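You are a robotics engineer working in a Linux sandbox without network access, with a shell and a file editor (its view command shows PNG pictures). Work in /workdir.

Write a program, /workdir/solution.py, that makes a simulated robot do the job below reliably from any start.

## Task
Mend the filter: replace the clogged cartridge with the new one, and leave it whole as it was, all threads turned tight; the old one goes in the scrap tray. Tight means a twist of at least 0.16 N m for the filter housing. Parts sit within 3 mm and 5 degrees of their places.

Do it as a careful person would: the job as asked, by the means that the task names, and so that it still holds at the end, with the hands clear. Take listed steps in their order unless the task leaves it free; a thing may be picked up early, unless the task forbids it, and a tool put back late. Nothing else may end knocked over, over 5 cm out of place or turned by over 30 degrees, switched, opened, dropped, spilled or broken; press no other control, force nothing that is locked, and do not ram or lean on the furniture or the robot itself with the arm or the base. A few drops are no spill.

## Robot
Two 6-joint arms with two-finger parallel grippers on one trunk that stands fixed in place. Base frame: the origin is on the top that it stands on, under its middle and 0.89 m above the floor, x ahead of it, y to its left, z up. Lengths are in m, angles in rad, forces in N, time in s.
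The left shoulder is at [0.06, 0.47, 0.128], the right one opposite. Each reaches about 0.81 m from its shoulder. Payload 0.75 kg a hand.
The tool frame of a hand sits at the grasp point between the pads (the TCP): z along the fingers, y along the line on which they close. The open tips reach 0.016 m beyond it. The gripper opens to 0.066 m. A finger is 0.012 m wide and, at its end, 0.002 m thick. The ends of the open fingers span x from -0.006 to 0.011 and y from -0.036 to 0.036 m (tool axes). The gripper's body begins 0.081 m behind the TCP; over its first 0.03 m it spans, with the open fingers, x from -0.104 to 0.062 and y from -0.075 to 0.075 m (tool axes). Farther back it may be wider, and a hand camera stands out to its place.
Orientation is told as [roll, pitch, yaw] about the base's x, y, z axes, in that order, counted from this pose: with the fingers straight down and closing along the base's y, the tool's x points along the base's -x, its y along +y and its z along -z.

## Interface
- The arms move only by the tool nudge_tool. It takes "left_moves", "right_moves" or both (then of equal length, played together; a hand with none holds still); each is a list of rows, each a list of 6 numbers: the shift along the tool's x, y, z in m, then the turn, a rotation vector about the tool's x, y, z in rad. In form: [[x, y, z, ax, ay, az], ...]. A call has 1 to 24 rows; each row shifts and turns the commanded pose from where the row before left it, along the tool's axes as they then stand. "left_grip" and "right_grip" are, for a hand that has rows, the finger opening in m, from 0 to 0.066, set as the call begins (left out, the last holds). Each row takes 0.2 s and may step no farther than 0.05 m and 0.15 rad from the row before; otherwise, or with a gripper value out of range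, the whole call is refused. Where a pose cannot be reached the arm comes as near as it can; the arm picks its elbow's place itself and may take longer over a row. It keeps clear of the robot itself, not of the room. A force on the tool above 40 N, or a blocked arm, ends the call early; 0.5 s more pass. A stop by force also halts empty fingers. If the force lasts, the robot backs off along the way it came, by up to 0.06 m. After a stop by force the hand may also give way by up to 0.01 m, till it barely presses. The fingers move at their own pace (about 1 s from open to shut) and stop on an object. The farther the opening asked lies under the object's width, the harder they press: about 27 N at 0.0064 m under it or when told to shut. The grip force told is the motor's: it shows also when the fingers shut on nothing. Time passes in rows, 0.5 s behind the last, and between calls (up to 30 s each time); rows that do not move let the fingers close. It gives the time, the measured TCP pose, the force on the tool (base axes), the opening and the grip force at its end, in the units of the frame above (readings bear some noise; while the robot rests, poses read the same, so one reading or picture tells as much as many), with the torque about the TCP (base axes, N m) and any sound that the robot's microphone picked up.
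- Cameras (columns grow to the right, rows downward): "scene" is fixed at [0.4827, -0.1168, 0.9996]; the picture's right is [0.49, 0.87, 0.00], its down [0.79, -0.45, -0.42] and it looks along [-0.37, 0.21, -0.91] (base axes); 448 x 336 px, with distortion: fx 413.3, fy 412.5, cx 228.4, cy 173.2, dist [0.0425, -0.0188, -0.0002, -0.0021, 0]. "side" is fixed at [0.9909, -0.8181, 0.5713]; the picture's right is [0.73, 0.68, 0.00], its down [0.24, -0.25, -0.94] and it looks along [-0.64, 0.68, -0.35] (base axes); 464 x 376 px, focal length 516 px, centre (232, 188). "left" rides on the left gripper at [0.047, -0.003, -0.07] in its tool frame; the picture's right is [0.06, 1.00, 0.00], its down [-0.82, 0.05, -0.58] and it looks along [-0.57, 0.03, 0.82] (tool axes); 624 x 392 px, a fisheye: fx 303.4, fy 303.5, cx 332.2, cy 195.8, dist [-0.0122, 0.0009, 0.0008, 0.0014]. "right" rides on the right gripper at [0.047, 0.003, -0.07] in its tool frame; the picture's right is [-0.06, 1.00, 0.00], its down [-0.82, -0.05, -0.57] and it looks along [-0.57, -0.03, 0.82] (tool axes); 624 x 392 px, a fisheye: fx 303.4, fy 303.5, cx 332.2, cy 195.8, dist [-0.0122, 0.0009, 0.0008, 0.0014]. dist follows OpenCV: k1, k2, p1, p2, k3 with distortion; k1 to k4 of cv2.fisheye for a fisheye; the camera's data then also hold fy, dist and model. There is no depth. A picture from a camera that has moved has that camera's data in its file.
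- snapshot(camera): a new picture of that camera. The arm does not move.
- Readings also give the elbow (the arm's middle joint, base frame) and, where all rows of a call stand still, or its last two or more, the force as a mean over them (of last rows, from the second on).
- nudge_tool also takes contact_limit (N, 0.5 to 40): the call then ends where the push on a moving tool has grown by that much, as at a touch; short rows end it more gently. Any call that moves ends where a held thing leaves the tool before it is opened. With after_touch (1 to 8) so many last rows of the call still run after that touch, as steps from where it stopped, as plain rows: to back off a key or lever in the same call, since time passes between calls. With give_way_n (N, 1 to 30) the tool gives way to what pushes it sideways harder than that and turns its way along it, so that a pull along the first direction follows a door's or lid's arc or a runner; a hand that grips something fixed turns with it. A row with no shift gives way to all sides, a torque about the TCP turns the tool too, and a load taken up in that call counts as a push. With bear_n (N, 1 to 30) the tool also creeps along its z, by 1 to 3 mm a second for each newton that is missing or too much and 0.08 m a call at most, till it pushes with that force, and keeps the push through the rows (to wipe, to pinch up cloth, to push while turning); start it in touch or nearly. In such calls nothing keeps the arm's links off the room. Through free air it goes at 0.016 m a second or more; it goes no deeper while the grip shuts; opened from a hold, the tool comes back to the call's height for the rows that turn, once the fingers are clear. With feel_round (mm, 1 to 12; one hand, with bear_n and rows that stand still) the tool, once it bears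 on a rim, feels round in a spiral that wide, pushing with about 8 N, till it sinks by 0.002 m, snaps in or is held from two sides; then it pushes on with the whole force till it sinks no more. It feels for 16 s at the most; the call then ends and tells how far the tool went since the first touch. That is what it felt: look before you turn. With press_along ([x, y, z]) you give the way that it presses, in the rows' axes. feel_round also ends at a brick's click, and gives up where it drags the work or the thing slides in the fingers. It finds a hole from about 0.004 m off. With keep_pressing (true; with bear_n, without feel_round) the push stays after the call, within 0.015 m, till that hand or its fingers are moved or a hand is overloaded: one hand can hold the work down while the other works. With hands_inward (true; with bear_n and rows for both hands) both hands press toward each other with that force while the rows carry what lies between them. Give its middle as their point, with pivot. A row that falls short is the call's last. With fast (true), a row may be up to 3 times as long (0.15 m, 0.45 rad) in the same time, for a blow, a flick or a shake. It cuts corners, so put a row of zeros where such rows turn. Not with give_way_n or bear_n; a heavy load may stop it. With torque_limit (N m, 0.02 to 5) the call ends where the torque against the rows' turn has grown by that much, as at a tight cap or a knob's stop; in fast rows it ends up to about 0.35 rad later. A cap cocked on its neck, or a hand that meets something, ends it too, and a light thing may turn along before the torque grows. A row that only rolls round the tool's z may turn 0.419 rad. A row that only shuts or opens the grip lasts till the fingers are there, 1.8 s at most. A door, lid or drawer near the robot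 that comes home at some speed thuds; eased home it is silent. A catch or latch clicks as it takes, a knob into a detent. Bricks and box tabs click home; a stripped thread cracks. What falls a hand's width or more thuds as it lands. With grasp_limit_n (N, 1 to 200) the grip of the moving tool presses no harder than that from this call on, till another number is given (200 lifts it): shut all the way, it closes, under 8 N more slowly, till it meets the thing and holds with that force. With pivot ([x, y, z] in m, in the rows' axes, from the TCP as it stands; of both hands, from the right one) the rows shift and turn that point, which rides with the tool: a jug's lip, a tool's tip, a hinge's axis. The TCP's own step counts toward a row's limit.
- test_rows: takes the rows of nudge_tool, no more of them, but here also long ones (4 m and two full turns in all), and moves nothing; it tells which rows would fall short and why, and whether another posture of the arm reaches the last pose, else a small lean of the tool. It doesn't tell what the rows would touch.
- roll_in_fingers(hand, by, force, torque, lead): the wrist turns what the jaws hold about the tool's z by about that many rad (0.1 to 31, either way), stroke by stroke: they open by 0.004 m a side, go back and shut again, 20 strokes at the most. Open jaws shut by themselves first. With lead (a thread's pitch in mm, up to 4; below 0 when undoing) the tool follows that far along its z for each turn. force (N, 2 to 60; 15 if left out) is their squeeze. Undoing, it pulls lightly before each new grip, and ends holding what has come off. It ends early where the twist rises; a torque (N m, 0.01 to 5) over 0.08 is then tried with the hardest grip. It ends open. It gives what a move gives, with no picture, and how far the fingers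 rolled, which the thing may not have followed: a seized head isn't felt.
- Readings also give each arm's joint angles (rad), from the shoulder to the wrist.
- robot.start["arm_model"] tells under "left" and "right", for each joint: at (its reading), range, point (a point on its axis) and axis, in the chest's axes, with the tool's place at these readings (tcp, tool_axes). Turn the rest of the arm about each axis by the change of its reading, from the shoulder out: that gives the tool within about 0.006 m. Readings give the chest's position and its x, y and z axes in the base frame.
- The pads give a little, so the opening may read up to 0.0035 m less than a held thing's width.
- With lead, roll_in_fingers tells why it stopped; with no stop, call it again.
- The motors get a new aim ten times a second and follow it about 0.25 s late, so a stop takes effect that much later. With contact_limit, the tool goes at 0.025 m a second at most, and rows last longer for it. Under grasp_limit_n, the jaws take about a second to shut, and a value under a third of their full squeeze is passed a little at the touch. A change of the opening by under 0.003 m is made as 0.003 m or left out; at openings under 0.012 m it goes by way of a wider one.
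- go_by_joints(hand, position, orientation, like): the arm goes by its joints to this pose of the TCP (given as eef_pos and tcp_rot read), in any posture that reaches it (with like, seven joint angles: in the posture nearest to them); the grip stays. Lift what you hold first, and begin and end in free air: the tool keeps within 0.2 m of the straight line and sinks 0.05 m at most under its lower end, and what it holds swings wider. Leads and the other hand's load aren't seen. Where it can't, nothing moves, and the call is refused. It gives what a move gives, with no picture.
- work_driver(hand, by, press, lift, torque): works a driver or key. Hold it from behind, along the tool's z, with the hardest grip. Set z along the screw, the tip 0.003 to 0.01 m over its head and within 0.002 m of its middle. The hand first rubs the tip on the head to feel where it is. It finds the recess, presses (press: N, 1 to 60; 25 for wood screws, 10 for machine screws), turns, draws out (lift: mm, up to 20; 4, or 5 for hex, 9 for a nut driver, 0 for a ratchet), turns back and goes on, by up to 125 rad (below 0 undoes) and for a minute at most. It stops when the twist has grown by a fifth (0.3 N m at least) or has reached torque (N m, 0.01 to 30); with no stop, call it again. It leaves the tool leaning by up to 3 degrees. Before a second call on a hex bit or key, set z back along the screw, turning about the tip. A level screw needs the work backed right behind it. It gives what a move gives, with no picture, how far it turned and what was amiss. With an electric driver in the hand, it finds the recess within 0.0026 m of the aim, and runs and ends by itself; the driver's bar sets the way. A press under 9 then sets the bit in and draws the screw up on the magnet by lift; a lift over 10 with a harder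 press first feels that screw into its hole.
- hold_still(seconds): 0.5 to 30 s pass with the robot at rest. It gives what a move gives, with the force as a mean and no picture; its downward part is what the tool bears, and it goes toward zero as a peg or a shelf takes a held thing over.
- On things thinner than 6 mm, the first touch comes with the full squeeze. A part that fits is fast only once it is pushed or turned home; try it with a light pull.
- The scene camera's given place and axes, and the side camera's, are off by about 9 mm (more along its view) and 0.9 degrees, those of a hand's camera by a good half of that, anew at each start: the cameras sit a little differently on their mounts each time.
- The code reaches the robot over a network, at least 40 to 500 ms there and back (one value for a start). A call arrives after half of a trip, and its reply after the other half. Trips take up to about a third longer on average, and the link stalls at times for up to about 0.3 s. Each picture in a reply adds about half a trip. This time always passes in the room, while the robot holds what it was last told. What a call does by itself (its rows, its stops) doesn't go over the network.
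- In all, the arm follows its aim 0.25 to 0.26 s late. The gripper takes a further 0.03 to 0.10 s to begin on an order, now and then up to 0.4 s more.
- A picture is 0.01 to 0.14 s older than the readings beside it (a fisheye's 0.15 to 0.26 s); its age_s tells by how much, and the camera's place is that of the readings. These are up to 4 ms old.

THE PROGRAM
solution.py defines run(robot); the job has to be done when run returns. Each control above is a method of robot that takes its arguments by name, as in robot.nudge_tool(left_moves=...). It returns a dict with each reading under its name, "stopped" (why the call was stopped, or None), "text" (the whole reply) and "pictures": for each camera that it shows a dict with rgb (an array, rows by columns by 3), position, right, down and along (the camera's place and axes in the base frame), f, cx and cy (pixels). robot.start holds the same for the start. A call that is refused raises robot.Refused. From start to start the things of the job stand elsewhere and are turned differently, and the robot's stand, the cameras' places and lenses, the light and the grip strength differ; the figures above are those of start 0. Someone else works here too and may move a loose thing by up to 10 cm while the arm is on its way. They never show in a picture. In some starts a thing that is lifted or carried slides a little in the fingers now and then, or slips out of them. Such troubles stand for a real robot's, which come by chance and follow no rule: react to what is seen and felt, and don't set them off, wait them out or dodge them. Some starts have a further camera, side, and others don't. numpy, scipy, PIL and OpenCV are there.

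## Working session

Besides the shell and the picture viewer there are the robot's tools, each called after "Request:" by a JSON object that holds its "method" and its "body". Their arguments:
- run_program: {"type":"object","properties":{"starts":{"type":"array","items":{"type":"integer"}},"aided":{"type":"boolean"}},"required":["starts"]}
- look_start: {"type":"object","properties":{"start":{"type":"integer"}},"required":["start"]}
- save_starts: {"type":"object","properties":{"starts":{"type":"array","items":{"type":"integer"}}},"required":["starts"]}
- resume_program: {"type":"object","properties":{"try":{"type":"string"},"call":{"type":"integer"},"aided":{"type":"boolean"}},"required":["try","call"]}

Start 0 reads:
t: 0.0
left_eef_pos: [0.327, 0.134, 0.2468]
left_tcp_rot: [0.017, 0.014, -0.005]
left_ft_force: [0.0, -1.1, -0.4]
left_ft_torque: [-0.01, -0.04, -0.02]
left_finger_gap: 0.066
left_grasp_force: 0.1
left_joint angles: [0.899, 0.267, 0.0, 1.154, 0.0, 1.744, 0.894]
left_elbow: [0.1451, 0.3629, 0.4018]
right_eef_pos: [0.3308, -0.122, 0.2466]
right_tcp_rot: [-0.016, 0.012, 0.009]
right_ft_force: [-0.4, 0.7, 1.5]
right_ft_torque: [0.02, 0.01, 0.01]
right_finger_gap: 0.066
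right_grasp_force: 0.0
right_joint angles: [0.909, 0.314, 0.0, 1.084, 0.002, 1.763, 0.901]
right_elbow: [0.1519, -0.3521, 0.395]
chest position: [0.0001, -0.0, 0.1281]
chest axes: [[1.0, -0.0002, 0.0], [0.0002, 1.0, 0.0], [0.0, 0.0, 1.0]]
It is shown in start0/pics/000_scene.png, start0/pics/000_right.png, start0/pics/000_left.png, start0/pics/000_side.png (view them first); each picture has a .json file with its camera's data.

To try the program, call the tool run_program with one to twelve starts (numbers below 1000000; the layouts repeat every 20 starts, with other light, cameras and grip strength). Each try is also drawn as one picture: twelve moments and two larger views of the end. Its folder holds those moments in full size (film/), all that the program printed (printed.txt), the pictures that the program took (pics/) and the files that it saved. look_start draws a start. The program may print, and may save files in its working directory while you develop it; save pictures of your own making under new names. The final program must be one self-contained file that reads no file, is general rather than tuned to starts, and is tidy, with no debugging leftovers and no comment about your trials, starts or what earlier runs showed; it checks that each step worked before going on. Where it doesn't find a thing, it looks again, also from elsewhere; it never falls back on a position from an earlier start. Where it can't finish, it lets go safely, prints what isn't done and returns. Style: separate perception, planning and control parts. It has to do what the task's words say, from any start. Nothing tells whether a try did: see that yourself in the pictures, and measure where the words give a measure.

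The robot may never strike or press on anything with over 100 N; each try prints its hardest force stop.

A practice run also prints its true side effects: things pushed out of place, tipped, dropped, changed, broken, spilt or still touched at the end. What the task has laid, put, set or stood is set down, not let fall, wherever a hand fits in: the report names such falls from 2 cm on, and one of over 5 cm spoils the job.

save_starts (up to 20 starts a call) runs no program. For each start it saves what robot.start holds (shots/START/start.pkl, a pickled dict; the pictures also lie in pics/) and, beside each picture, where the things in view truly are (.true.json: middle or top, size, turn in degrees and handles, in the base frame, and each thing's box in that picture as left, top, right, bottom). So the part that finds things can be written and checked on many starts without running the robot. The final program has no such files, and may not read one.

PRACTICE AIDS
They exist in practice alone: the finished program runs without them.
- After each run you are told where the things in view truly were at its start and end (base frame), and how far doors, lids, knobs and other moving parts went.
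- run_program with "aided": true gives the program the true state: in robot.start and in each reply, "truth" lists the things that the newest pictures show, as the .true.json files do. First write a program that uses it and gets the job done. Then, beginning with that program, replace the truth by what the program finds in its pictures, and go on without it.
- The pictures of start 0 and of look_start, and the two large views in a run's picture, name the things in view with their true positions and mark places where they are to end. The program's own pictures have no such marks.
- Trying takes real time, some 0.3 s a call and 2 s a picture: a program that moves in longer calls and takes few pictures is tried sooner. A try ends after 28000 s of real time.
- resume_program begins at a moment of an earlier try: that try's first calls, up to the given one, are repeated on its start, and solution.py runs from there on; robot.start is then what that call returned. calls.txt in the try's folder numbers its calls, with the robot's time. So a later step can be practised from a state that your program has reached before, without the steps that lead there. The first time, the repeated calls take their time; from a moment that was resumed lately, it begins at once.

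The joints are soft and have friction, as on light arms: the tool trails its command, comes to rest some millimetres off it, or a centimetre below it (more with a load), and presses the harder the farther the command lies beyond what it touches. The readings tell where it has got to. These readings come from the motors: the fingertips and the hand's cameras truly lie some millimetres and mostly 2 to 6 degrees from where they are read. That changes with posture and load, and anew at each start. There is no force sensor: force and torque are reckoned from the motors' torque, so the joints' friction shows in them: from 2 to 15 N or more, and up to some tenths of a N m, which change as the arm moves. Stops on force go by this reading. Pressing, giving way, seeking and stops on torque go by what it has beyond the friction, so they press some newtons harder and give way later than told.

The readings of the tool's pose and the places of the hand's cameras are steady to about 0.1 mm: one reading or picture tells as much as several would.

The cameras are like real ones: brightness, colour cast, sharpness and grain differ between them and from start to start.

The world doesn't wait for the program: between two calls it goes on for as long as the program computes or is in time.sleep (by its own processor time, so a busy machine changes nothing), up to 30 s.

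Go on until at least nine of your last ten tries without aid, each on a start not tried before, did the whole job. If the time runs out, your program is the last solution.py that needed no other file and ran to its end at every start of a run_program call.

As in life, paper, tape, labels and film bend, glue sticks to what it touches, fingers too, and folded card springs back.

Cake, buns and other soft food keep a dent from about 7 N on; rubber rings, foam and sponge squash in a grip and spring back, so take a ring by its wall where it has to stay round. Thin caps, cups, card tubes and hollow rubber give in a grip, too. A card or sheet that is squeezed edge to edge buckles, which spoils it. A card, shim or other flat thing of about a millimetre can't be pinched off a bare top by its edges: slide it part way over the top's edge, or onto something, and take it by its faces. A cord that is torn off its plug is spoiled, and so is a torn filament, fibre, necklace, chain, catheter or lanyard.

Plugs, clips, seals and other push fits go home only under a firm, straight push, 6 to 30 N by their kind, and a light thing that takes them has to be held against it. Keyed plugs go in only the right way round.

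```bash
cd /workdir; ls -laR . | head -50; for f in start0/pics/*.json; do echo $f; cat $f; echo; done; nproc; python3 -c "import cv2, numpy, scipy; print(cv2.__version__, numpy.__version__, scipy.__version__)"
```

```text
.:
total 16
drwxr-xr-x  4 agent agent 4096 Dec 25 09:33 .
drwxr-xr-x 22 root  root  4096 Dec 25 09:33 ..
drwxr-xr-x  2 agent agent 4096 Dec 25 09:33 pics
drwxr-xr-x  3 agent agent 4096 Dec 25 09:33 start0

./pics:
total 8
drwxr-xr-x 2 agent agent 4096 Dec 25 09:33 .
drwxr-xr-x 4 agent agent 4096 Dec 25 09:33 ..

./start0:
total 12
drwxr-xr-x 3 agent agent 4096 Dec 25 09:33 .
drwxr-xr-x 4 agent agent 4096 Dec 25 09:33 ..
drwxr-xr-x 2 agent agent 4096 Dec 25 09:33 pics

./start0/pics:
total 1180
drwxr-xr-x 2 agent agent   4096 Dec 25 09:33 .
drwxr-xr-x 3 agent agent   4096 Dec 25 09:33 ..
-rw-r--r-- 1 agent agent    273 Jan  1  1970 000_left.json
-rw-r--r-- 1 agent agent 350305 Jan  1  1970 000_left.png
-rw-r--r-- 1 agent agent    275 Jan  1  1970 000_right.json
-rw-r--r-- 1 agent agent 300871 Jan  1  1970 000_right.png
-rw-r--r-- 1 agent agent    274 Jan  1  1970 000_scene.json
-rw-r--r-- 1 agent agent 250276 Jan  1  1970 000_scene.png
-rw-r--r-- 1 agent agent    198 Jan  1  1970 000_side.json
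-rw-r--r-- 1 agent agent 270566 Jan  1  1970 000_side.png
start0/pics/000_left.json
{"position": [0.2805, 0.1296, 0.3179], "right": [-0.0541, 0.9984, 0.0183], "down": [0.825, 0.0344, 0.5641], "along": [0.5626, 0.0457, -0.8255], "f": 303.4, "cx": 332.2, "cy": 195.8, "fy": 303.5, "dist": [-0.0122, 0.0009, 0.0008, 0.0014], "model": "fisheye", "age_s": 0.237}
start0/pics/000_right.json
{"position": [0.2839, -0.118, 0.3173], "right": [0.0512, 0.9986, -0.0151], "down": [0.8251, -0.0337, 0.564], "along": [0.5627, -0.0414, -0.8257], "f": 303.4, "cx": 332.2, "cy": 195.8, "fy": 303.5, "dist": [-0.0122, 0.0009, 0.0008, 0.0014], "model": "fisheye", "age_s": 0.182}
start0/pics/000_scene.json
{"position": [0.4827, -0.1168, 0.9996], "right": [0.493, 0.87, 0.0], "down": [0.7883, -0.4467, -0.4232], "along": [-0.3682, 0.2087, -0.906], "f": 413.3, "cx": 228.4, "cy": 173.2, "fy": 412.5, "dist": [0.0425, -0.0188, -0.0002, -0.0021, 0], "model": "radial", "age_s": 0.126}
start0/pics/000_side.json
{"position": [0.9909, -0.8181, 0.5713], "right": [0.7287, 0.6848, 0.0], "down": [0.2379, -0.2531, -0.9377], "along": [-0.6422, 0.6833, -0.3473], "f": 516.5, "cx": 232.0, "cy": 188.0, "age_s": 0.119}
2
4.12.0 2.3.5 1.16.1
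```

View /workdir/start0/pics/000_scene.png

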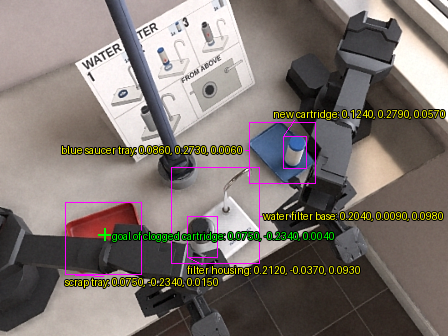

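View /workdir/start0/pics/000_right.png

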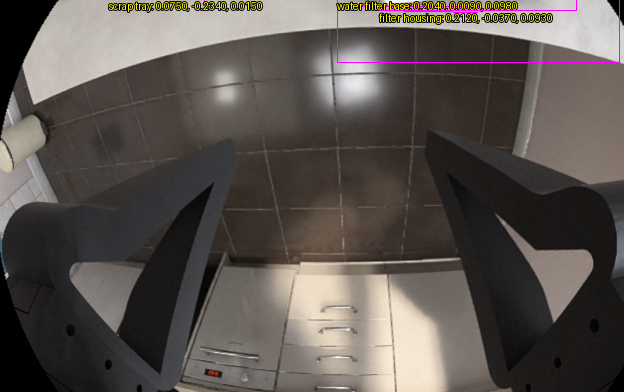

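View /workdir/start0/pics/000_left.png

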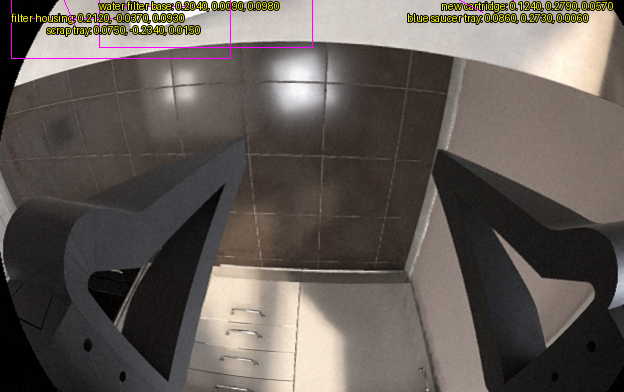

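View /workdir/start0/pics/000_side.png

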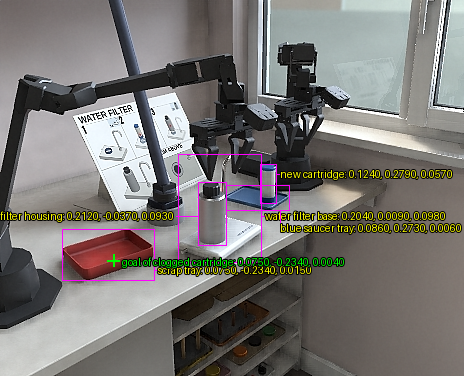

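Request:
{"method": "save_starts", "body": {"starts": [0,1,2,3,4,5,6,7,8,9,10,11,12,13,14,15,16,17,18,19]}}

```text
shots/0: start.pkl, pics/000_scene.true.json, pics/000_right.true.json, pics/000_left.true.json, pics/000_side.true.json
shots/1: start.pkl, pics/000_scene.true.json, pics/000_right.true.json, pics/000_left.true.json, pics/000_side.true.json
shots/2: start.pkl, pics/000_scene.true.json, pics/000_right.true.json, pics/000_left.true.json, pics/000_side.true.json
shots/3: start.pkl, pics/000_scene.true.json, pics/000_right.true.json, pics/000_left.true.json, pics/000_side.true.json
shots/4: start.pkl, pics/000_scene.true.json, pics/000_right.true.json, pics/000_left.true.json, pics/000_side.true.json
shots/5: start.pkl, pics/000_scene.true.json, pics/000_right.true.json, pics/000_left.true.json, pics/000_side.true.json
shots/6: start.pkl, pics/000_scene.true.json, pics/000_right.true.json, pics/000_left.true.json, pics/000_side.true.json
shots/7: start.pkl, pics/000_scene.true.json, pics/000_right.true.json, pics/000_left.true.json, pics/000_side.true.json
shots/8: start.pkl, pics/000_scene.true.json, pics/000_right.true.json, pics/000_left.true.json, pics/000_side.true.json
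shots/9: start.pkl, pics/000_scene.true.json, pics/000_right.true.json, pics/000_left.true.json, pics/000_side.true.json
shots/10: start.pkl, pics/000_scene.true.json, pics/000_right.true.json, pics/000_left.true.json, pics/000_side.true.json
shots/11: start.pkl, pics/000_scene.true.json, pics/000_right.true.json, pics/000_left.true.json, pics/000_side.true.json
shots/12: start.pkl, pics/000_scene.true.json, pics/000_right.true.json, pics/000_left.true.json, pics/000_side.true.json
shots/13: start.pkl, pics/000_scene.true.json, pics/000_right.true.json, pics/000_left.true.json, pics/000_side.true.json
shots/14: start.pkl, pics/000_scene.true.json, pics/000_right.true.json, pics/000_left.true.json, pics/000_side.true.json
shots/15: start.pkl, pics/000_scene.true.json, pics/000_right.true.json, pics/000_left.true.json, pics/000_side.true.json
shots/16: start.pkl, pics/000_scene.true.json, pics/000_right.true.json, pics/000_left.true.json, pics/000_side.true.json
shots/17: start.pkl, pics/000_scene.true.json, pics/000_right.true.json, pics/000_left.true.json, pics/000_side.true.json
shots/18: start.pkl, pics/000_scene.true.json, pics/000_right.true.json, pics/000_left.true.json, pics/000_side.true.json
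shots/19: start.pkl, pics/000_scene.true.json, pics/000_right.true.json, pics/000_left.true.json, pics/000_side.true.json
```

```bash
cd /workdir; ls -R shots/0; cat shots/0/pics/000_scene.true.json; echo; python3 -c "
import pickle, numpy as np
d=pickle.load(open('shots/0/start.pkl','rb'))
for k,v in d.items():
    if k=='pictures':
        for c,p in v.items():
            print(c,{kk:(vv if kk!='rgb' else vv.shape) for kk,vv in p.items()})
    else: print(k,repr(v))
"
```

```text
shots/0:
pics
start.pkl

shots/0/pics:
000_left.json
000_left.png
000_left.true.json
000_right.json
000_right.png
000_right.true.json
000_scene.json
000_scene.png
000_scene.true.json
000_side.json
000_side.png
000_side.true.json
{"time_s": 0.0, "things": [{"name": "water filter base", "centre": [0.204, 0.009, 0.098], "size": [0.246, 0.124, 0.196], "yaw": 99.0, "tilt": 0, "foot_top_z": [0.0, 0.196], "box": [171, 167, 259, 263]}, {"name": "new cartridge", "centre": [0.124, 0.279, 0.057], "size": [0.042, 0.042, 0.105], "yaw": 98.0, "tilt": 0, "foot_top_z": [0.004, 0.109], "box": [283, 136, 306, 168]}, {"name": "filter housing", "centre": [0.212, -0.037, 0.093], "size": [0.062, 0.062, 0.136], "yaw": 99.0, "tilt": 0, "foot_top_z": [0.025, 0.161], "box": [187, 216, 217, 257]}, {"name": "scrap", "top": [0.075, -0.234, 0.004], "size": [0.164, 0.124], "yaw": 81.0}, {"name": "scrap tray", "centre": [0.075, -0.234, 0.015], "size": [0.17, 0.13, 0.03], "yaw": 81.0, "tilt": 0, "foot_top_z": [0.0, 0.03], "box": [65, 202, 141, 274]}, {"name": "blue saucer tray", "centre": [0.086, 0.273, 0.006], "size": [0.12, 0.16, 0.011], "yaw": 98.0, "tilt": 0, "foot_top_z": [0.0, 0.011], "box": [249, 122, 315, 183]}]}
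stopped None
text 't: 0.0\nleft_eef_pos: [0.327, 0.134, 0.2468]\nleft_tcp_rot: [0.017, 0.014, -0.005]\nleft_ft_force: [0.0, -1.1, -0.4]\nleft_ft_torque: [-0.01, -0.04, -0.02]\nleft_finger_gap: 0.066\nleft_grasp_force: 0.1\nleft_joint angles: [0.899, 0.267, 0.0, 1.154, 0.0, 1.744, 0.894]\nleft_elbow: [0.1451, 0.3629, 0.4018]\nright_eef_pos: [0.3308, -0.122, 0.2466]\nright_tcp_rot: [-0.016, 0.012, 0.009]\nright_ft_force: [-0.4, 0.7, 1.5]\nright_ft_torque: [0.02, 0.01, 0.01]\nright_finger_gap: 0.066\nright_grasp_force: 0.0\nright_joint angles: [0.909, 0.314, 0.0, 1.084, 0.002, 1.763, 0.901]\nright_elbow: [0.1519, -0.3521, 0.395]\nchest position: [0.0001, -0.0, 0.1281]\nchest axes: [[1.0, -0.0002, 0.0], [0.0002, 1.0, 0.0], [0.0, 0.0, 1.0]]'
t 0.0
left_eef_pos [0.327, 0.134, 0.2468]
left_tcp_rot [0.017, 0.014, -0.005]
left_ft_force [0.0, -1.1, -0.4]
left_ft_torque [-0.01, -0.04, -0.02]
left_finger_gap 0.066
left_grasp_force 0.1
left_joint angles [0.899, 0.267, 0.0, 1.154, 0.0, 1.744, 0.894]
left_elbow [0.1451, 0.3629, 0.4018]
right_eef_pos [0.3308, -0.122, 0.2466]
right_tcp_rot [-0.016, 0.012, 0.009]
right_ft_force [-0.4, 0.7, 1.5]
right_ft_torque [0.02, 0.01, 0.01]
right_finger_gap 0.066
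right_grasp_force 0.0
right_joint angles [0.909, 0.314, 0.0, 1.084, 0.002, 1.763, 0.901]
right_elbow [0.1519, -0.3521, 0.395]
chest position [0.0001, -0.0, 0.1281]
chest axes [[1.0, -0.0002, 0.0], [0.0002, 1.0, 0.0], [0.0, 0.0, 1.0]]
scene {'position': array([ 0.4827, -0.1168,  0.9996]), 'right': array([0.493, 0.87 , 0.   ]), 'down': array([ 0.7883, -0.4467, -0.4232]), 'along': array([-0.3682,  0.2087, -0.906 ]), 'f': 413.3, 'cx': 228.4, 'cy': 173.2, 'fy': 412.5, 'dist': array([ 0.0425, -0.0188, -0.0002, -0.0021,  0.    ]), 'model': 'radial', 'age_s': 0.126, 'rgb': (336, 448, 3)}
right {'position': array([ 0.2839, -0.118 ,  0.3173]), 'right': array([ 0.0512,  0.9986, -0.0151]), 'down': array([ 0.8251, -0.0337,  0.564 ]), 'along': array([ 0.5627, -0.0414, -0.8257]), 'f': 303.4, 'cx': 332.2, 'cy': 195.8, 'fy': 303.5, 'dist': array([-0.0122,  0.0009,  0.0008,  0.0014]), 'model': 'fisheye', 'age_s': 0.182, 'rgb': (392, 624, 3)}
left {'position': array([0.2805, 0.1296, 0.3179]), 'right': array([-0.0541,  0.9984,  0.0183]), 'down': array([0.825 , 0.0344, 0.5641]), 'along': array([ 0.5626,  0.0457, -0.8255]), 'f': 303.4, 'cx': 332.2, 'cy': 195.8, 'fy': 303.5, 'dist': array([-0.0122,  0.0009,  0.0008,  0.0014]), 'model': 'fisheye', 'age_s': 0.237, 'rgb': (392, 624, 3)}
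side {'position': array([ 0.9909, -0.8181,  0.5713]), 'right': array([0.7287, 0.6848, 0.    ]), 'down': array([ 0.2379, -0.2531, -0.9377]), 'along': array([-0.6422,  0.6833, -0.3473]), 'f': 516.5, 'cx': 232.0, 'cy': 188.0, 'age_s': 0.119, 'rgb': (376, 464, 3)}
arm_model {'left': {'at': [0.89902, 0.26791, 0.0, 1.15296, 0.00035, 1.74271, 0.89308], 'range': [[-3.05433, 3.05433], [-1.81514, 1.22173], [0.0, 0.0], [0.03491, 3.10669], [-3.05433, 3.05433], [-1.8326, 2.19911], [-3.05433, 3.05433]], 'point': [[0.06, 0.47, -0.048], [0.06, 0.47, 0.0], [0.06, 0.47, 0.0], [0.1452, 0.3629, 0.2736], [0.2682, 0.2081, 0.3035], [0.3298, 0.1307, 0.3184], [0.3283, 0.1325, 0.2137]], 'axis': [[0.0, 0.0, -1.0], [0.7828, 0.6223, 0.0], [0.0, 0.0, 0.0], [0.7828, 0.6223, 0.0], [-0.6153, 0.774, -0.1494], [0.7828, 0.6223, -0.0004], [0.014, -0.0169, 0.9998]], 'slides': [False, False, False, False, False, False, False], 'tcp': [0.327, 0.1341, 0.1187], 'tool_axes': [[-0.9999, 0.0051, 0.0133], [0.0054, 0.9998, 0.0168], [-0.0132, 0.0169, -0.9998]]}, 'right': {'at': [0.90914, 0.31468, 0.0, 1.08402, 0.0014, 1.76348, 0.89972], 'range': [[-3.05433, 3.05433], [-1.81514, 1.22173], [0.0, 0.0], [0.03491, 3.10669], [-3.05433, 3.05433], [-1.8326, 2.19911], [-3.05433, 3.05433]], 'point': [[0.06, -0.47, -0.048], [0.06, -0.47, 0.0], [0.06, -0.47, 0.0], [0.1519, -0.3521, 0.2669], [0.2729, -0.1966, 0.3011], [0.3335, -0.1189, 0.3182], [0.332, -0.1205, 0.2135]], 'axis': [[0.0, 0.0, 1.0], [-0.7889, 0.6145, 0.0], [0.0, 0.0, 0.0], [-0.7889, 0.6145, 0.0], [0.6054, 0.7773, 0.1712], [-0.7891, 0.6143, 0.0014], [-0.0137, -0.0154, -0.9998]], 'slides': [False, False, False, False, False, False, False], 'tcp': [0.3308, -0.1219, 0.1185], 'tool_axes': [[-0.9999, -0.0087, 0.0131], [-0.0089, 0.9998, -0.0153], [-0.0129, -0.0154, -0.9998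]]}}
```

```bash
cd /workdir; mkdir -p v; python3 -c "
import pickle, numpy as np, cv2, json
ims=[];sd=[]
for s in range(20):
    d=pickle.load(open(f'shots/{s}/start.pkl','rb'))
    im=d['pictures']['scene']['rgb'].copy()
    print(s,im.shape,list(d['pictures']),d['pictures']['scene']['position'],d['pictures']['scene']['along'],d['pictures']['scene']['f'])
    im=cv2.resize(im,(448,336))
    cv2.putText(im,str(s),(5,20),0,0.7,(255,255,0),2)
    ims.append(im)
for k in range(2):
    a=ims[k*10:k*10+10]+[np.zeros_like(ims[0])]*2
    cv2.imwrite(f'v/scenes{k}.png',np.vstack([np.hstack(a[i*4:i*4+4]) for i in range(3)])[:,:,::-1])
"
```

```text
0 (336, 448, 3) ['scene', 'right', 'left', 'side'] [ 0.4827 -0.1168  0.9996] [-0.3682  0.2087 -0.906 ] 413.3
1 (336, 448, 3) ['scene', 'right', 'left', 'side'] [-0.1209  0.0674  1.3799] [ 0.1434 -0.0634 -0.9876] 458.2
2 (336, 448, 3) ['scene', 'right', 'left', 'side'] [-0.063  -0.0577  1.0353] [ 0.179   0.0398 -0.983 ] 435.4
3 (336, 448, 3) ['scene', 'right', 'left', 'side'] [-0.068  -0.1571  1.0081] [ 0.1614  0.0766 -0.9839] 320.5
4 (336, 448, 3) ['scene', 'right', 'left', 'side'] [ 0.1823 -0.1385  1.1016] [-0.1243  0.0319 -0.9917] 324.9
5 (336, 448, 3) ['scene', 'right', 'left', 'side'] [ 0.0697 -0.1172  1.0398] [-0.0664  0.1626 -0.9845] 392.7
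6 (336, 448, 3) ['scene', 'right', 'left', 'side'] [-0.123  -0.0429  0.9999] [ 0.1937  0.0668 -0.9788] 334.7
7 (336, 448, 3) ['scene', 'right', 'left', 'side'] [ 0.0041 -0.0169  0.9958] [ 0.1939  0.042  -0.9801] 331.1
8 (336, 448, 3) ['scene', 'right', 'left', 'side'] [-0.0527 -0.0995  0.9953] [ 0.1428  0.0967 -0.985 ] 351.7
9 (336, 448, 3) ['scene', 'right', 'left', 'side'] [ 0.3546 -0.0433  1.0197] [-0.1898  0.1075 -0.9759] 333.5
10 (336, 448, 3) ['scene', 'right', 'left', 'side'] [0.3446 0.0113 0.9876] [-0.197  -0.0137 -0.9803] 377.4
11 (336, 448, 3) ['scene', 'right', 'left', 'side'] [ 0.4204 -0.1448  0.9621] [-0.2815  0.228  -0.9321] 383.6
12 (336, 448, 3) ['scene', 'right', 'left', 'side'] [0.061  0.0323 1.0668] [ 0.0665  0.041  -0.9969] 337.9
13 (336, 448, 3) ['scene', 'right', 'left', 'side'] [-0.198   0.2762  1.2976] [ 0.2025 -0.2424 -0.9488] 458.2
14 (336, 448, 3) ['scene', 'right', 'left', 'side'] [-0.12    0.2149  1.3914] [ 0.1815 -0.2293 -0.9563] 455.5
15 (336, 448, 3) ['scene', 'right', 'left', 'side'] [-0.015  -0.0117  1.0628] [ 0.1052 -0.0348 -0.9938] 414.5
16 (336, 448, 3) ['scene', 'right', 'left', 'side'] [ 0.3767 -0.139   1.0189] [-0.1443  0.1931 -0.9705] 284.2
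17 (336, 448, 3) ['scene', 'right', 'left', 'side'] [-0.1998 -0.1171  0.978 ] [ 0.3577  0.0517 -0.9324] 458.2
18 (336, 448, 3) ['scene', 'right', 'left', 'side'] [-0.1864 -0.058   0.9667] [ 0.3355  0.0825 -0.9384] 431.9
19 (336, 448, 3) ['scene', 'right', 'left', 'side'] [-0.2391  0.2591  1.4018] [ 0.2532 -0.2425 -0.9365] 388.4
```

View /workdir/v/scenes0.png

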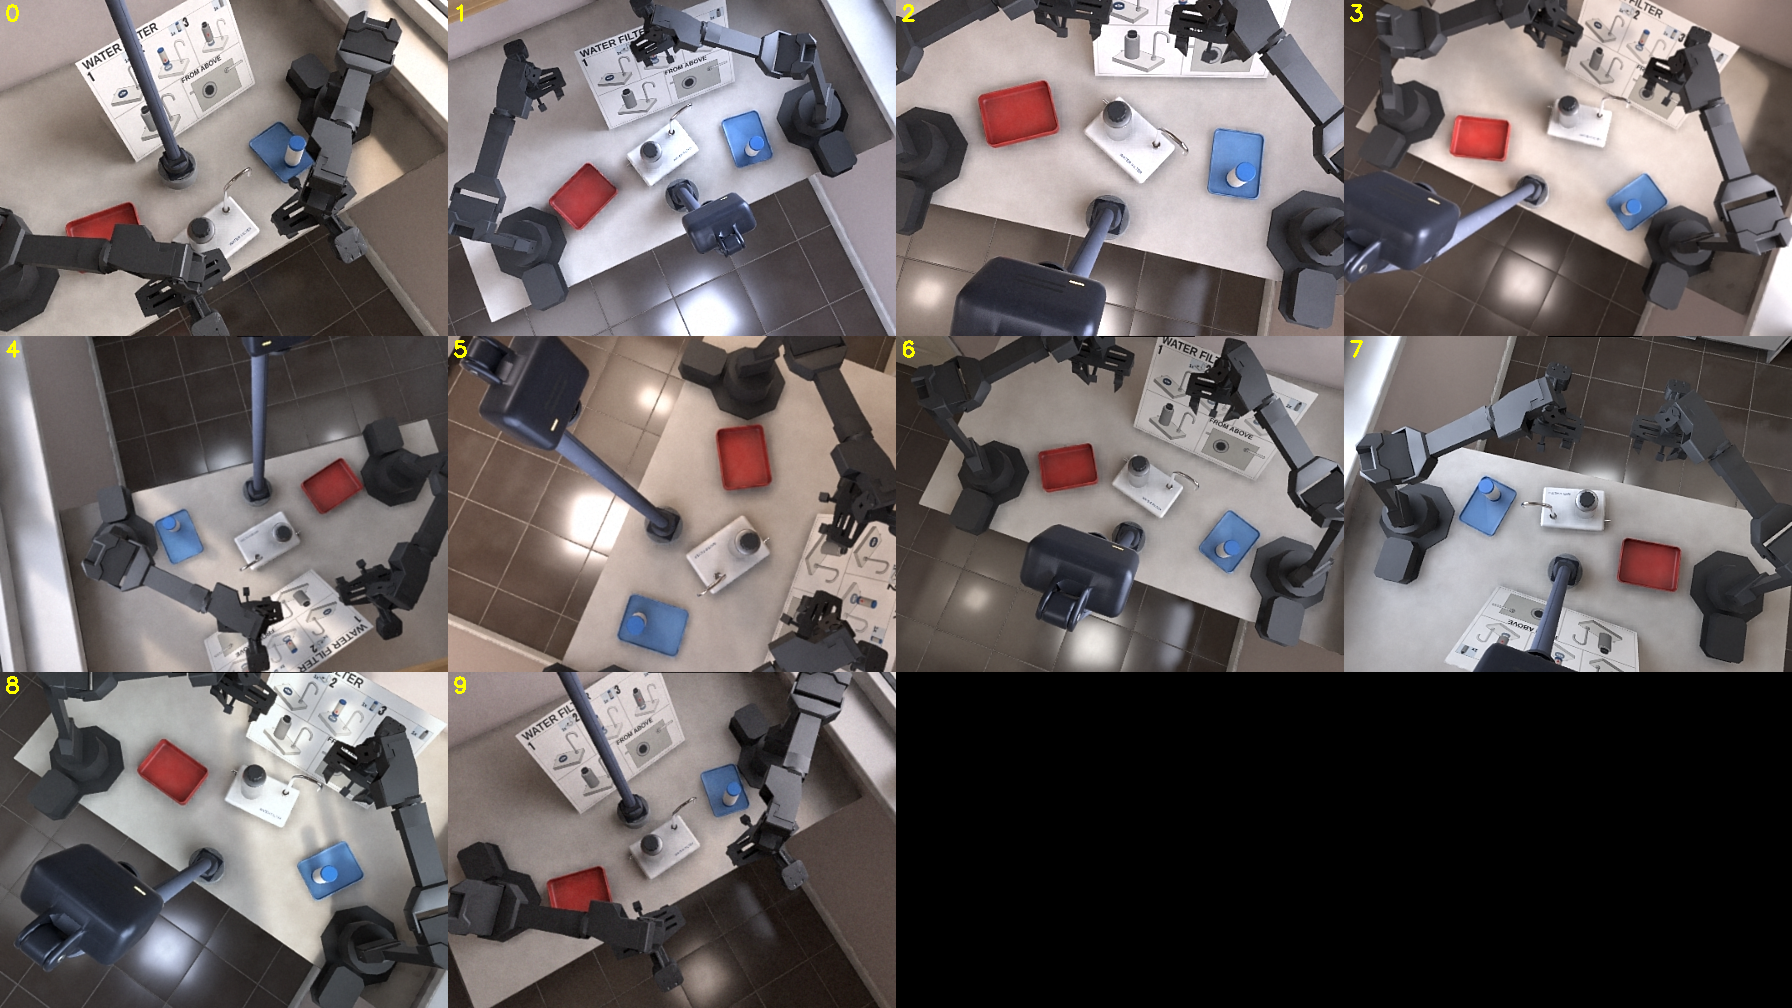

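View /workdir/v/scenes1.png

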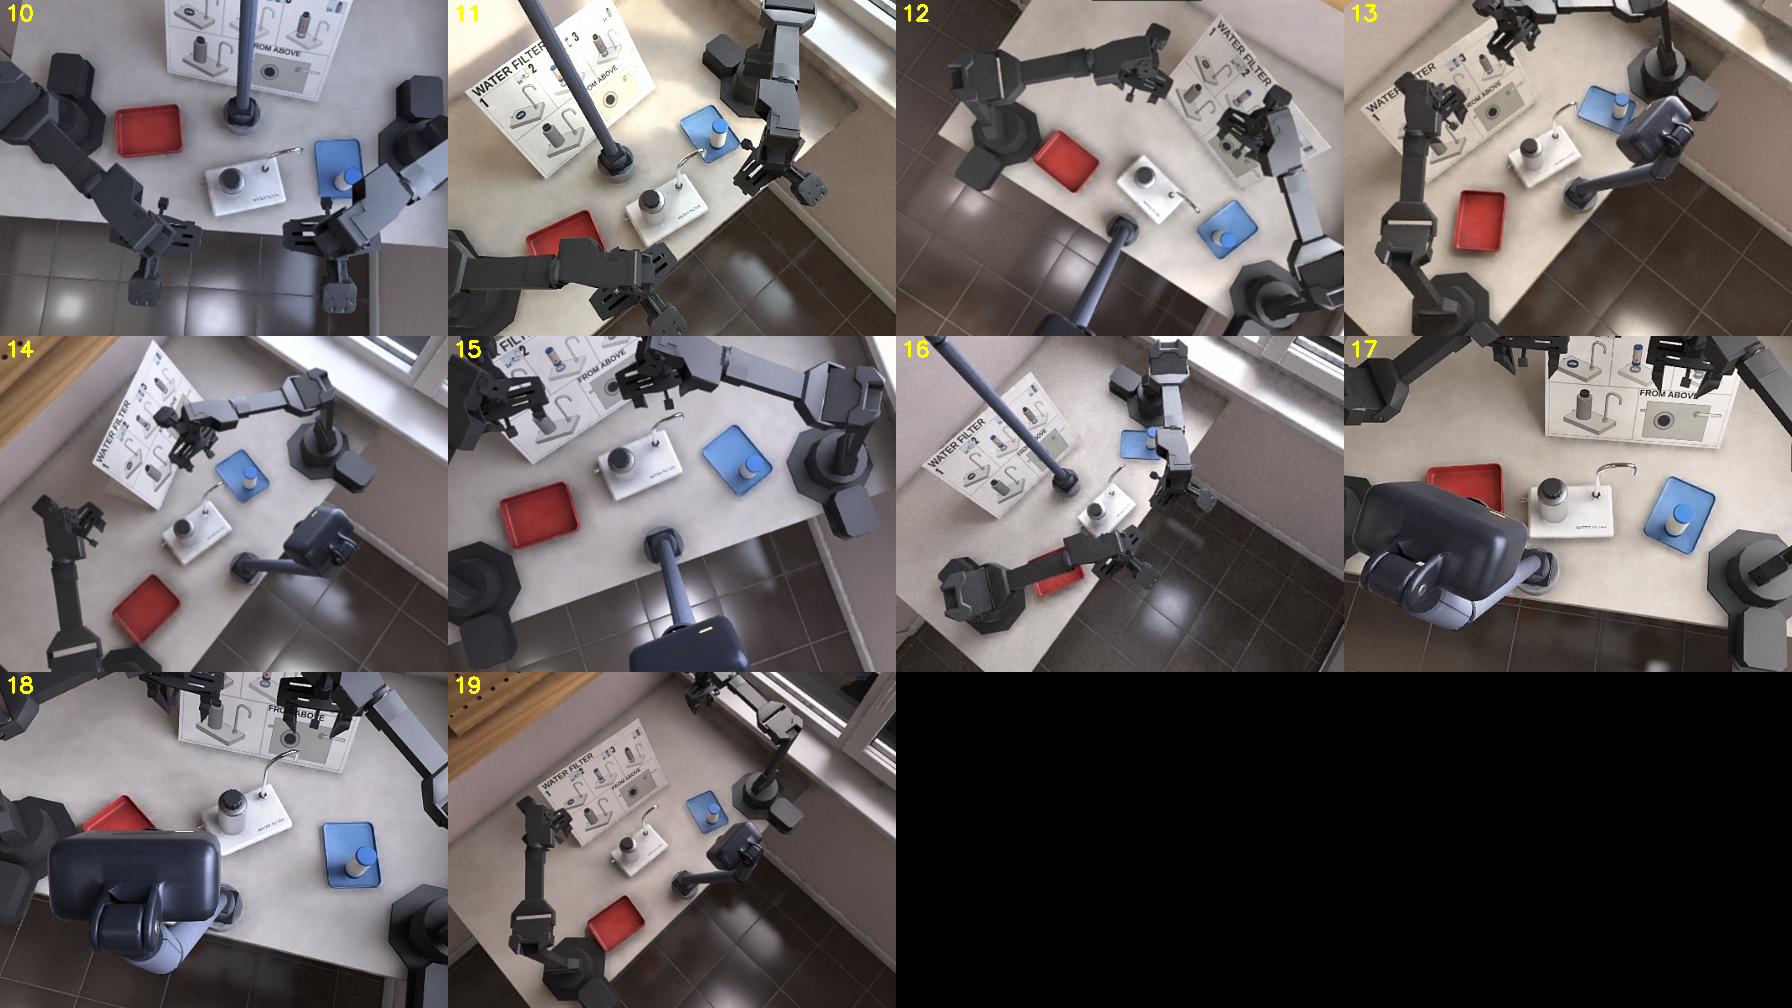

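```bash
cd /workdir; python3 -c "
import pickle, numpy as np, cv2, json
for s in range(20):
    d=pickle.load(open(f'shots/{s}/start.pkl','rb'))
    T={}
    for c in ['scene','side','left','right']:
        for t in json.load(open(f'shots/{s}/pics/000_{c}.true.json'))['things']: T[t['name']]=t
    print(s,d['left_eef_pos'],d['right_eef_pos'],d['arm_model']['left']['point'][1],d['chest position'], d['pictures']['side']['position'])
    for n,t in T.items():
        if n!='scrap': print('    ',n,t.get('centre'),t['size'],t['yaw'],t.get('foot_top_z'))
"
```

```text
0 [0.327, 0.134, 0.2468] [0.3308, -0.122, 0.2466] [0.06, 0.47, 0.0] [0.0001, -0.0, 0.1281] [ 0.9909 -0.8181  0.5713]
     water filter base [0.204, 0.009, 0.098] [0.246, 0.124, 0.196] 99.0 [0.0, 0.196]
     new cartridge [0.124, 0.279, 0.057] [0.042, 0.042, 0.105] 98.0 [0.004, 0.109]
     filter housing [0.212, -0.037, 0.093] [0.062, 0.062, 0.136] 99.0 [0.025, 0.161]
     scrap tray [0.075, -0.234, 0.015] [0.17, 0.13, 0.03] 81.0 [0.0, 0.03]
     blue saucer tray [0.086, 0.273, 0.006] [0.12, 0.16, 0.011] 98.0 [0.0, 0.011]
1 [0.3478, 0.2325, 0.2474] [0.3376, -0.0986, 0.2453] [0.06, 0.47, 0.0] [-0.0001, 0.0002, 0.1281] [-0.4373 -0.6056  0.3819]
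     water filter base [0.148, -0.011, 0.098] [0.246, 0.124, 0.196] -77.0 [0.0, 0.196]
     new cartridge [0.042, -0.251, 0.057] [0.042, 0.042, 0.105] -97.0 [0.004, 0.109]
     filter housing [0.138, 0.034, 0.093] [0.062, 0.062, 0.136] -77.0 [0.025, 0.161]
     water filter leaflet [0.368, -0.096, 0.133] [0.42, 0.193, 0.265] -93.0 [0.0, 0.265]
     scrap tray [0.121, 0.268, 0.015] [0.17, 0.13, 0.03] -68.0 [0.0, 0.03]
     blue saucer tray [0.079, -0.255, 0.006] [0.12, 0.16, 0.011] -97.0 [0.0, 0.011]
2 [0.3274, 0.1331, 0.2467] [0.33, -0.1232, 0.246] [0.06, 0.47, 0.0] [-0.0, -0.0, 0.1279] [-0.5509  0.9076  0.6487]
     water filter base [0.187, -0.016, 0.098] [0.246, 0.124, 0.196] -121.0 [0.0, 0.196]
     new cartridge [0.153, -0.269, 0.057] [0.042, 0.042, 0.105] -86.0 [0.004, 0.109]
     filter housing [0.211, 0.023, 0.093] [0.062, 0.062, 0.136] -121.0 [0.025, 0.161]
     water filter leaflet [0.471, -0.077, 0.133] [0.42, 0.193, 0.265] -79.0 [0.0, 0.265]
     scrap tray [0.196, 0.263, 0.015] [0.17, 0.13, 0.03] -63.0 [0.0, 0.03]
     blue saucer tray [0.191, -0.266, 0.006] [0.12, 0.16, 0.011] -86.0 [0.0, 0.011]
3 [0.3407, 0.0916, 0.2453] [0.3449, -0.2349, 0.2473] [0.06, 0.47, 0.0] [0.0, -0.0, 0.1281] [-0.4335 -0.623   0.3314]
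     water filter base [0.266, -0.043, 0.098] [0.246, 0.124, 0.196] -78.0 [0.0, 0.196]
     new cartridge [0.08, -0.284, 0.057] [0.042, 0.042, 0.105] -119.0 [0.004, 0.109]
     filter housing [0.257, 0.002, 0.093] [0.062, 0.062, 0.136] -78.0 [0.025, 0.161]
     water filter leaflet [0.494, -0.124, 0.133] [0.42, 0.193, 0.265] -94.0 [0.0, 0.265]
     blue saucer tray [0.113, -0.303, 0.006] [0.12, 0.16, 0.011] -119.0 [0.0, 0.011]
     scrap tray [0.081, 0.223, 0.015] [0.17, 0.13, 0.03] -70.0 [0.0, 0.03]
4 [0.3231, 0.1422, 0.2457] [0.3243, -0.1375, 0.2465] [0.06, 0.47, 0.0] [-0.0001, 0.0001, 0.1279] [-0.552   0.5837  0.4231]
     water filter base [0.171, -0.019, 0.098] [0.246, 0.124, 0.196] -74.0 [0.0, 0.196]
     new cartridge [0.043, -0.297, 0.057] [0.042, 0.042, 0.105] -80.0 [0.004, 0.109]
     filter housing [0.158, 0.026, 0.093] [0.062, 0.062, 0.136] -74.0 [0.025, 0.161]
     water filter leaflet [0.452, -0.06, 0.133] [0.42, 0.193, 0.265] -72.0 [0.0, 0.265]
     blue saucer tray [0.08, -0.291, 0.006] [0.12, 0.16, 0.011] -80.0 [0.0, 0.011]
     scrap tray [0.044, 0.25, 0.015] [0.17, 0.13, 0.03] -71.0 [0.0, 0.03]
5 [0.3282, 0.1312, 0.2467] [0.3332, -0.1124, 0.2465] [0.06, 0.47, 0.0] [-0.0, 0.0, 0.1279] [-0.4514  0.6734  0.4467]
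     water filter base [0.178, -0.013, 0.098] [0.246, 0.124, 0.196] -123.0 [0.0, 0.196]
     new cartridge [0.034, -0.246, 0.057] [0.042, 0.042, 0.105] -85.0 [0.004, 0.109]
     filter housing [0.203, 0.026, 0.093] [0.062, 0.062, 0.136] -123.0 [0.025, 0.161]
     water filter leaflet [0.463, -0.021, 0.133] [0.42, 0.193, 0.265] -91.0 [0.0, 0.265]
     scrap tray [0.128, 0.257, 0.015] [0.17, 0.13, 0.03] -61.0 [0.0, 0.03]
     blue saucer tray [0.072, -0.243, 0.006] [0.12, 0.16, 0.011] -85.0 [0.0, 0.011]
6 [0.3092, 0.172, 0.279] [0.3372, -0.1022, 0.246] [0.06, 0.47, 0.0] [0.0, -0.0001, 0.1278] [-0.4156  0.6206  0.5032]
     water filter base [0.175, -0.009, 0.098] [0.246, 0.124, 0.196] -107.0 [0.0, 0.196]
     new cartridge [0.06, -0.271, 0.057] [0.042, 0.042, 0.105] -111.0 [0.004, 0.109]
     filter housing [0.188, 0.035, 0.093] [0.062, 0.062, 0.136] -107.0 [0.025, 0.161]
     water filter leaflet [0.424, -0.112, 0.133] [0.42, 0.193, 0.265] -97.0 [0.0, 0.265]
     scrap tray [0.151, 0.252, 0.015] [0.17, 0.13, 0.03] -60.0 [0.0, 0.03]
     blue saucer tray [0.095, -0.284, 0.006] [0.12, 0.16, 0.011] -111.0 [0.0, 0.011]
7 [0.2716, 0.0998, 0.2876] [0.3206, -0.1467, 0.2469] [0.06, 0.47, 0.0] [-0.0, 0.0001, 0.128] [0.7521 0.4573 0.507 ]
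     water filter base [0.185, 0.029, 0.098] [0.246, 0.124, 0.196] 99.0 [0.0, 0.196]
     new cartridge [0.176, 0.265, 0.057] [0.042, 0.042, 0.105] 75.0 [0.004, 0.109]
     filter housing [0.192, -0.016, 0.093] [0.062, 0.062, 0.136] 99.0 [0.025, 0.161]
     scrap tray [0.074, -0.234, 0.015] [0.17, 0.13, 0.03] 93.0 [0.0, 0.03]
     blue saucer tray [0.14, 0.274, 0.006] [0.12, 0.16, 0.011] 75.0 [0.0, 0.011]
8 [0.3282, 0.1318, 0.2465] [0.3074, -0.1731, 0.2475] [0.06, 0.47, 0.0] [-0.0001, 0.0, 0.128] [-0.3356 -0.631   0.4008]
     water filter base [0.262, -0.024, 0.098] [0.246, 0.124, 0.196] -82.0 [0.0, 0.196]
     new cartridge [0.155, -0.275, 0.057] [0.042, 0.042, 0.105] -120.0 [0.004, 0.109]
     filter housing [0.255, 0.022, 0.093] [0.062, 0.062, 0.136] -82.0 [0.025, 0.161]
     water filter leaflet [0.492, -0.077, 0.133] [0.42, 0.193, 0.265] -88.0 [0.0, 0.265]
     blue saucer tray [0.188, -0.294, 0.006] [0.12, 0.16, 0.011] -120.0 [0.0, 0.011]
     scrap tray [0.171, 0.239, 0.015] [0.17, 0.13, 0.03] -92.0 [0.0, 0.03]
9 [0.2984, 0.1909, 0.2722] [0.3373, -0.1006, 0.2458] [0.06, 0.47, 0.0] [0.0002, -0.0002, 0.1281] [ 0.7491 -0.5437  0.4518]
     water filter base [0.142, 0.04, 0.098] [0.246, 0.124, 0.196] 95.0 [0.0, 0.196]
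     new cartridge [0.109, 0.282, 0.057] [0.042, 0.042, 0.105] 78.0 [0.004, 0.109]
     filter housing [0.146, -0.006, 0.093] [0.062, 0.062, 0.136] 95.0 [0.025, 0.161]
     scrap tray [0.147, -0.257, 0.015] [0.17, 0.13, 0.03] 77.0 [0.0, 0.03]
     blue saucer tray [0.072, 0.289, 0.006] [0.12, 0.16, 0.011] 78.0 [0.0, 0.011]
10 [0.3147, 0.1617, 0.2819] [0.327, -0.1304, 0.2463] [0.06, 0.47, 0.0] [-0.0001, 0.0, 0.128] [0.7384 0.5226 0.3884]
     water filter base [0.184, 0.032, 0.098] [0.246, 0.124, 0.196] 106.0 [0.0, 0.196]
     new cartridge [0.161, 0.271, 0.057] [0.042, 0.042, 0.105] 97.0 [0.004, 0.109]
     filter housing [0.197, -0.012, 0.093] [0.062, 0.062, 0.136] 106.0 [0.025, 0.161]
     blue saucer tray [0.123, 0.266, 0.006] [0.12, 0.16, 0.011] 97.0 [0.0, 0.011]
     scrap tray [0.058, -0.241, 0.015] [0.17, 0.13, 0.03] 100.0 [0.0, 0.03]
11 [0.3094, 0.1711, 0.2472] [0.3205, -0.1473, 0.2465] [0.06, 0.47, 0.0] [-0.0, 0.0, 0.1279] [ 0.8169 -0.9418  0.4972]
     water filter base [0.186, 0.033, 0.098] [0.246, 0.124, 0.196] 81.0 [0.0, 0.196]
     new cartridge [0.125, 0.259, 0.057] [0.042, 0.042, 0.105] 80.0 [0.004, 0.109]
     filter housing [0.179, -0.012, 0.093] [0.062, 0.062, 0.136] 81.0 [0.025, 0.161]
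     scrap tray [0.097, -0.231, 0.015] [0.17, 0.13, 0.03] 77.0 [0.0, 0.03]
     blue saucer tray [0.088, 0.265, 0.006] [0.12, 0.16, 0.011] 80.0 [0.0, 0.011]
12 [0.3167, 0.1579, 0.2468] [0.334, -0.1141, 0.2457] [0.06, 0.47, 0.0] [-0.0002, -0.0001, 0.128] [-0.6204 -0.3428  0.4176]
     water filter base [0.149, -0.016, 0.098] [0.246, 0.124, 0.196] -103.0 [0.0, 0.196]
     new cartridge [0.136, -0.258, 0.057] [0.042, 0.042, 0.105] -111.0 [0.004, 0.109]
     filter housing [0.159, 0.029, 0.093] [0.062, 0.062, 0.136] -103.0 [0.025, 0.161]
     water filter leaflet [0.461, -0.09, 0.133] [0.42, 0.193, 0.265] -111.0 [0.0, 0.265]
     blue saucer tray [0.172, -0.272, 0.006] [0.12, 0.16, 0.011] -111.0 [0.0, 0.011]
     scrap tray [0.085, 0.258, 0.015] [0.17, 0.13, 0.03] -96.0 [0.0, 0.03]
13 [0.3289, 0.1299, 0.2468] [0.3245, -0.1376, 0.2691] [0.06, 0.47, 0.0] [0.0001, 0.0, 0.1279] [-0.4849 -0.4769  0.4914]
     water filter base [0.158, -0.035, 0.098] [0.246, 0.124, 0.196] -108.0 [0.0, 0.196]
     new cartridge [0.081, -0.28, 0.057] [0.042, 0.042, 0.105] -74.0 [0.004, 0.109]
     filter housing [0.171, 0.009, 0.093] [0.062, 0.062, 0.136] -108.0 [0.025, 0.161]
     water filter leaflet [0.431, 0.035, 0.133] [0.42, 0.193, 0.265] -99.0 [0.0, 0.265]
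     scrap tray [0.17, 0.238, 0.015] [0.17, 0.13, 0.03] -53.0 [0.0, 0.03]
     blue saucer tray [0.117, -0.27, 0.006] [0.12, 0.16, 0.011] -74.0 [0.0, 0.011]
14 [0.3468, 0.2335, 0.2474] [0.2674, -0.1107, 0.2841] [0.06, 0.47, 0.0] [0.0001, 0.0, 0.1281] [-0.6636  0.8528  0.5772]
     water filter base [0.191, -0.007, 0.098] [0.246, 0.124, 0.196] -104.0 [0.0, 0.196]
     new cartridge [0.166, -0.229, 0.057] [0.042, 0.042, 0.105] -105.0 [0.004, 0.109]
     filter housing [0.202, 0.037, 0.093] [0.062, 0.062, 0.136] -104.0 [0.025, 0.161]
     scrap tray [0.157, 0.274, 0.015] [0.17, 0.13, 0.03] -96.0 [0.0, 0.03]
     water filter leaflet [0.496, -0.144, 0.133] [0.42, 0.193, 0.265] -71.0 [0.0, 0.265]
     blue saucer tray [0.203, -0.239, 0.006] [0.12, 0.16, 0.011] -105.0 [0.0, 0.011]
15 [0.3077, 0.1743, 0.288] [0.2718, -0.0964, 0.2812] [0.06, 0.47, 0.0] [0.0, -0.0, 0.1282] [-0.8258  0.6987  0.5288]
     water filter base [0.216, -0.019, 0.098] [0.246, 0.124, 0.196] -86.0 [0.0, 0.196]
     new cartridge [0.111, -0.263, 0.057] [0.042, 0.042, 0.105] -70.0 [0.004, 0.109]
     filter housing [0.212, 0.027, 0.093] [0.062, 0.062, 0.136] -86.0 [0.025, 0.161]
     water filter leaflet [0.455, 0.072, 0.133] [0.42, 0.193, 0.265] -74.0 [0.0, 0.265]
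     scrap tray [0.173, 0.266, 0.015] [0.17, 0.13, 0.03] -91.0 [0.0, 0.03]
     blue saucer tray [0.146, -0.25, 0.006] [0.12, 0.16, 0.011] -70.0 [0.0, 0.011]
16 [0.3356, 0.1104, 0.2461] [0.3317, -0.1166, 0.2461] [0.06, 0.47, 0.0] [-0.0001, -0.0001, 0.1281] [ 0.7792 -0.9784  0.5748]
     water filter base [0.184, 0.012, 0.098] [0.246, 0.124, 0.196] 82.0 [0.0, 0.196]
     new cartridge [0.16, 0.316, 0.057] [0.042, 0.042, 0.105] 123.0 [0.004, 0.109]
     filter housing [0.178, -0.033, 0.093] [0.062, 0.062, 0.136] 82.0 [0.025, 0.161]
     scrap tray [0.168, -0.267, 0.015] [0.17, 0.13, 0.03] 59.0 [0.0, 0.03]
     blue saucer tray [0.128, 0.295, 0.006] [0.12, 0.16, 0.011] 123.0 [0.0, 0.011]
17 [0.3481, 0.0567, 0.2453] [0.3437, -0.237, 0.2473] [0.06, 0.47, 0.0] [-0.0001, 0.0001, 0.128] [-0.4434 -0.6327  0.344 ]
     water filter base [0.149, -0.063, 0.098] [0.246, 0.124, 0.196] -80.0 [0.0, 0.196]
     new cartridge [0.144, -0.287, 0.057] [0.042, 0.042, 0.105] -109.0 [0.004, 0.109]
     filter housing [0.142, -0.018, 0.093] [0.062, 0.062, 0.136] -80.0 [0.025, 0.161]
     water filter leaflet [0.445, -0.166, 0.133] [0.42, 0.193, 0.265] -87.0 [0.0, 0.265]
     blue saucer tray [0.18, -0.299, 0.006] [0.12, 0.16, 0.011] -109.0 [0.0, 0.011]
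     scrap tray [0.156, 0.191, 0.015] [0.17, 0.13, 0.03] -77.0 [0.0, 0.03]
18 [0.3217, 0.1452, 0.2466] [0.3355, -0.1063, 0.2457] [0.06, 0.47, 0.0] [0.0, 0.0, 0.1281] [-0.3325  0.6697  0.4666]
     water filter base [0.228, -0.016, 0.098] [0.246, 0.124, 0.196] -52.0 [0.0, 0.196]
     new cartridge [0.159, -0.273, 0.057] [0.042, 0.042, 0.105] -75.0 [0.004, 0.109]
     filter housing [0.199, 0.021, 0.093] [0.062, 0.062, 0.136] -52.0 [0.025, 0.161]
     water filter leaflet [0.496, -0.001, 0.133] [0.42, 0.193, 0.265] -90.0 [0.0, 0.265]
     blue saucer tray [0.195, -0.263, 0.006] [0.12, 0.16, 0.011] -75.0 [0.0, 0.011]
     scrap tray [0.113, 0.252, 0.015] [0.17, 0.13, 0.03] -125.0 [0.0, 0.03]
19 [0.3489, 0.2308, 0.2477] [0.3949, -0.4718, 0.2393] [0.06, 0.47, 0.0] [-0.0001, -0.0001, 0.1279] [-0.3126  0.7581  0.4119]
     water filter base [0.218, 0.016, 0.098] [0.246, 0.124, 0.196] -93.0 [0.0, 0.196]
     new cartridge [0.116, -0.263, 0.057] [0.042, 0.042, 0.105] -108.0 [0.004, 0.109]
     filter housing [0.221, 0.062, 0.093] [0.062, 0.062, 0.136] -93.0 [0.025, 0.161]
     water filter leaflet [0.465, -0.047, 0.133] [0.42, 0.193, 0.265] -94.0 [0.0, 0.265]
     scrap tray [0.072, 0.267, 0.015] [0.17, 0.13, 0.03] -98.0 [0.0, 0.03]
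     blue saucer tray [0.152, -0.275, 0.006] [0.12, 0.16, 0.011] -108.0 [0.0, 0.011]
```

```bash
cd /workdir; python3 -c "
import pickle, numpy as np, cv2, json
ims=[]
for s in [1,3,8,17,12,18]:
    d=pickle.load(open(f'shots/{s}/start.pkl','rb'))
    im=d['pictures']['side']['rgb'].copy()
    ims.append(cv2.resize(im,None,fx=1.4,fy=1.4,interpolation=cv2.INTER_CUBIC))
cv2.imwrite('v/a.png',np.vstack([np.hstack(ims[:3]),np.hstack(ims[3:])])[:,:,::-1])
ims=[]
for s in [2,3,5,8,12,18]:
    d=pickle.load(open(f'shots/{s}/start.pkl','rb'))
    im=d['pictures']['right']['rgb'].copy()
    ims.append(im)
cv2.imwrite('v/b.png',np.vstack([np.hstack(ims[:3]),np.hstack(ims[3:])])[:,:,::-1])
"
```

```text
(no output)
```

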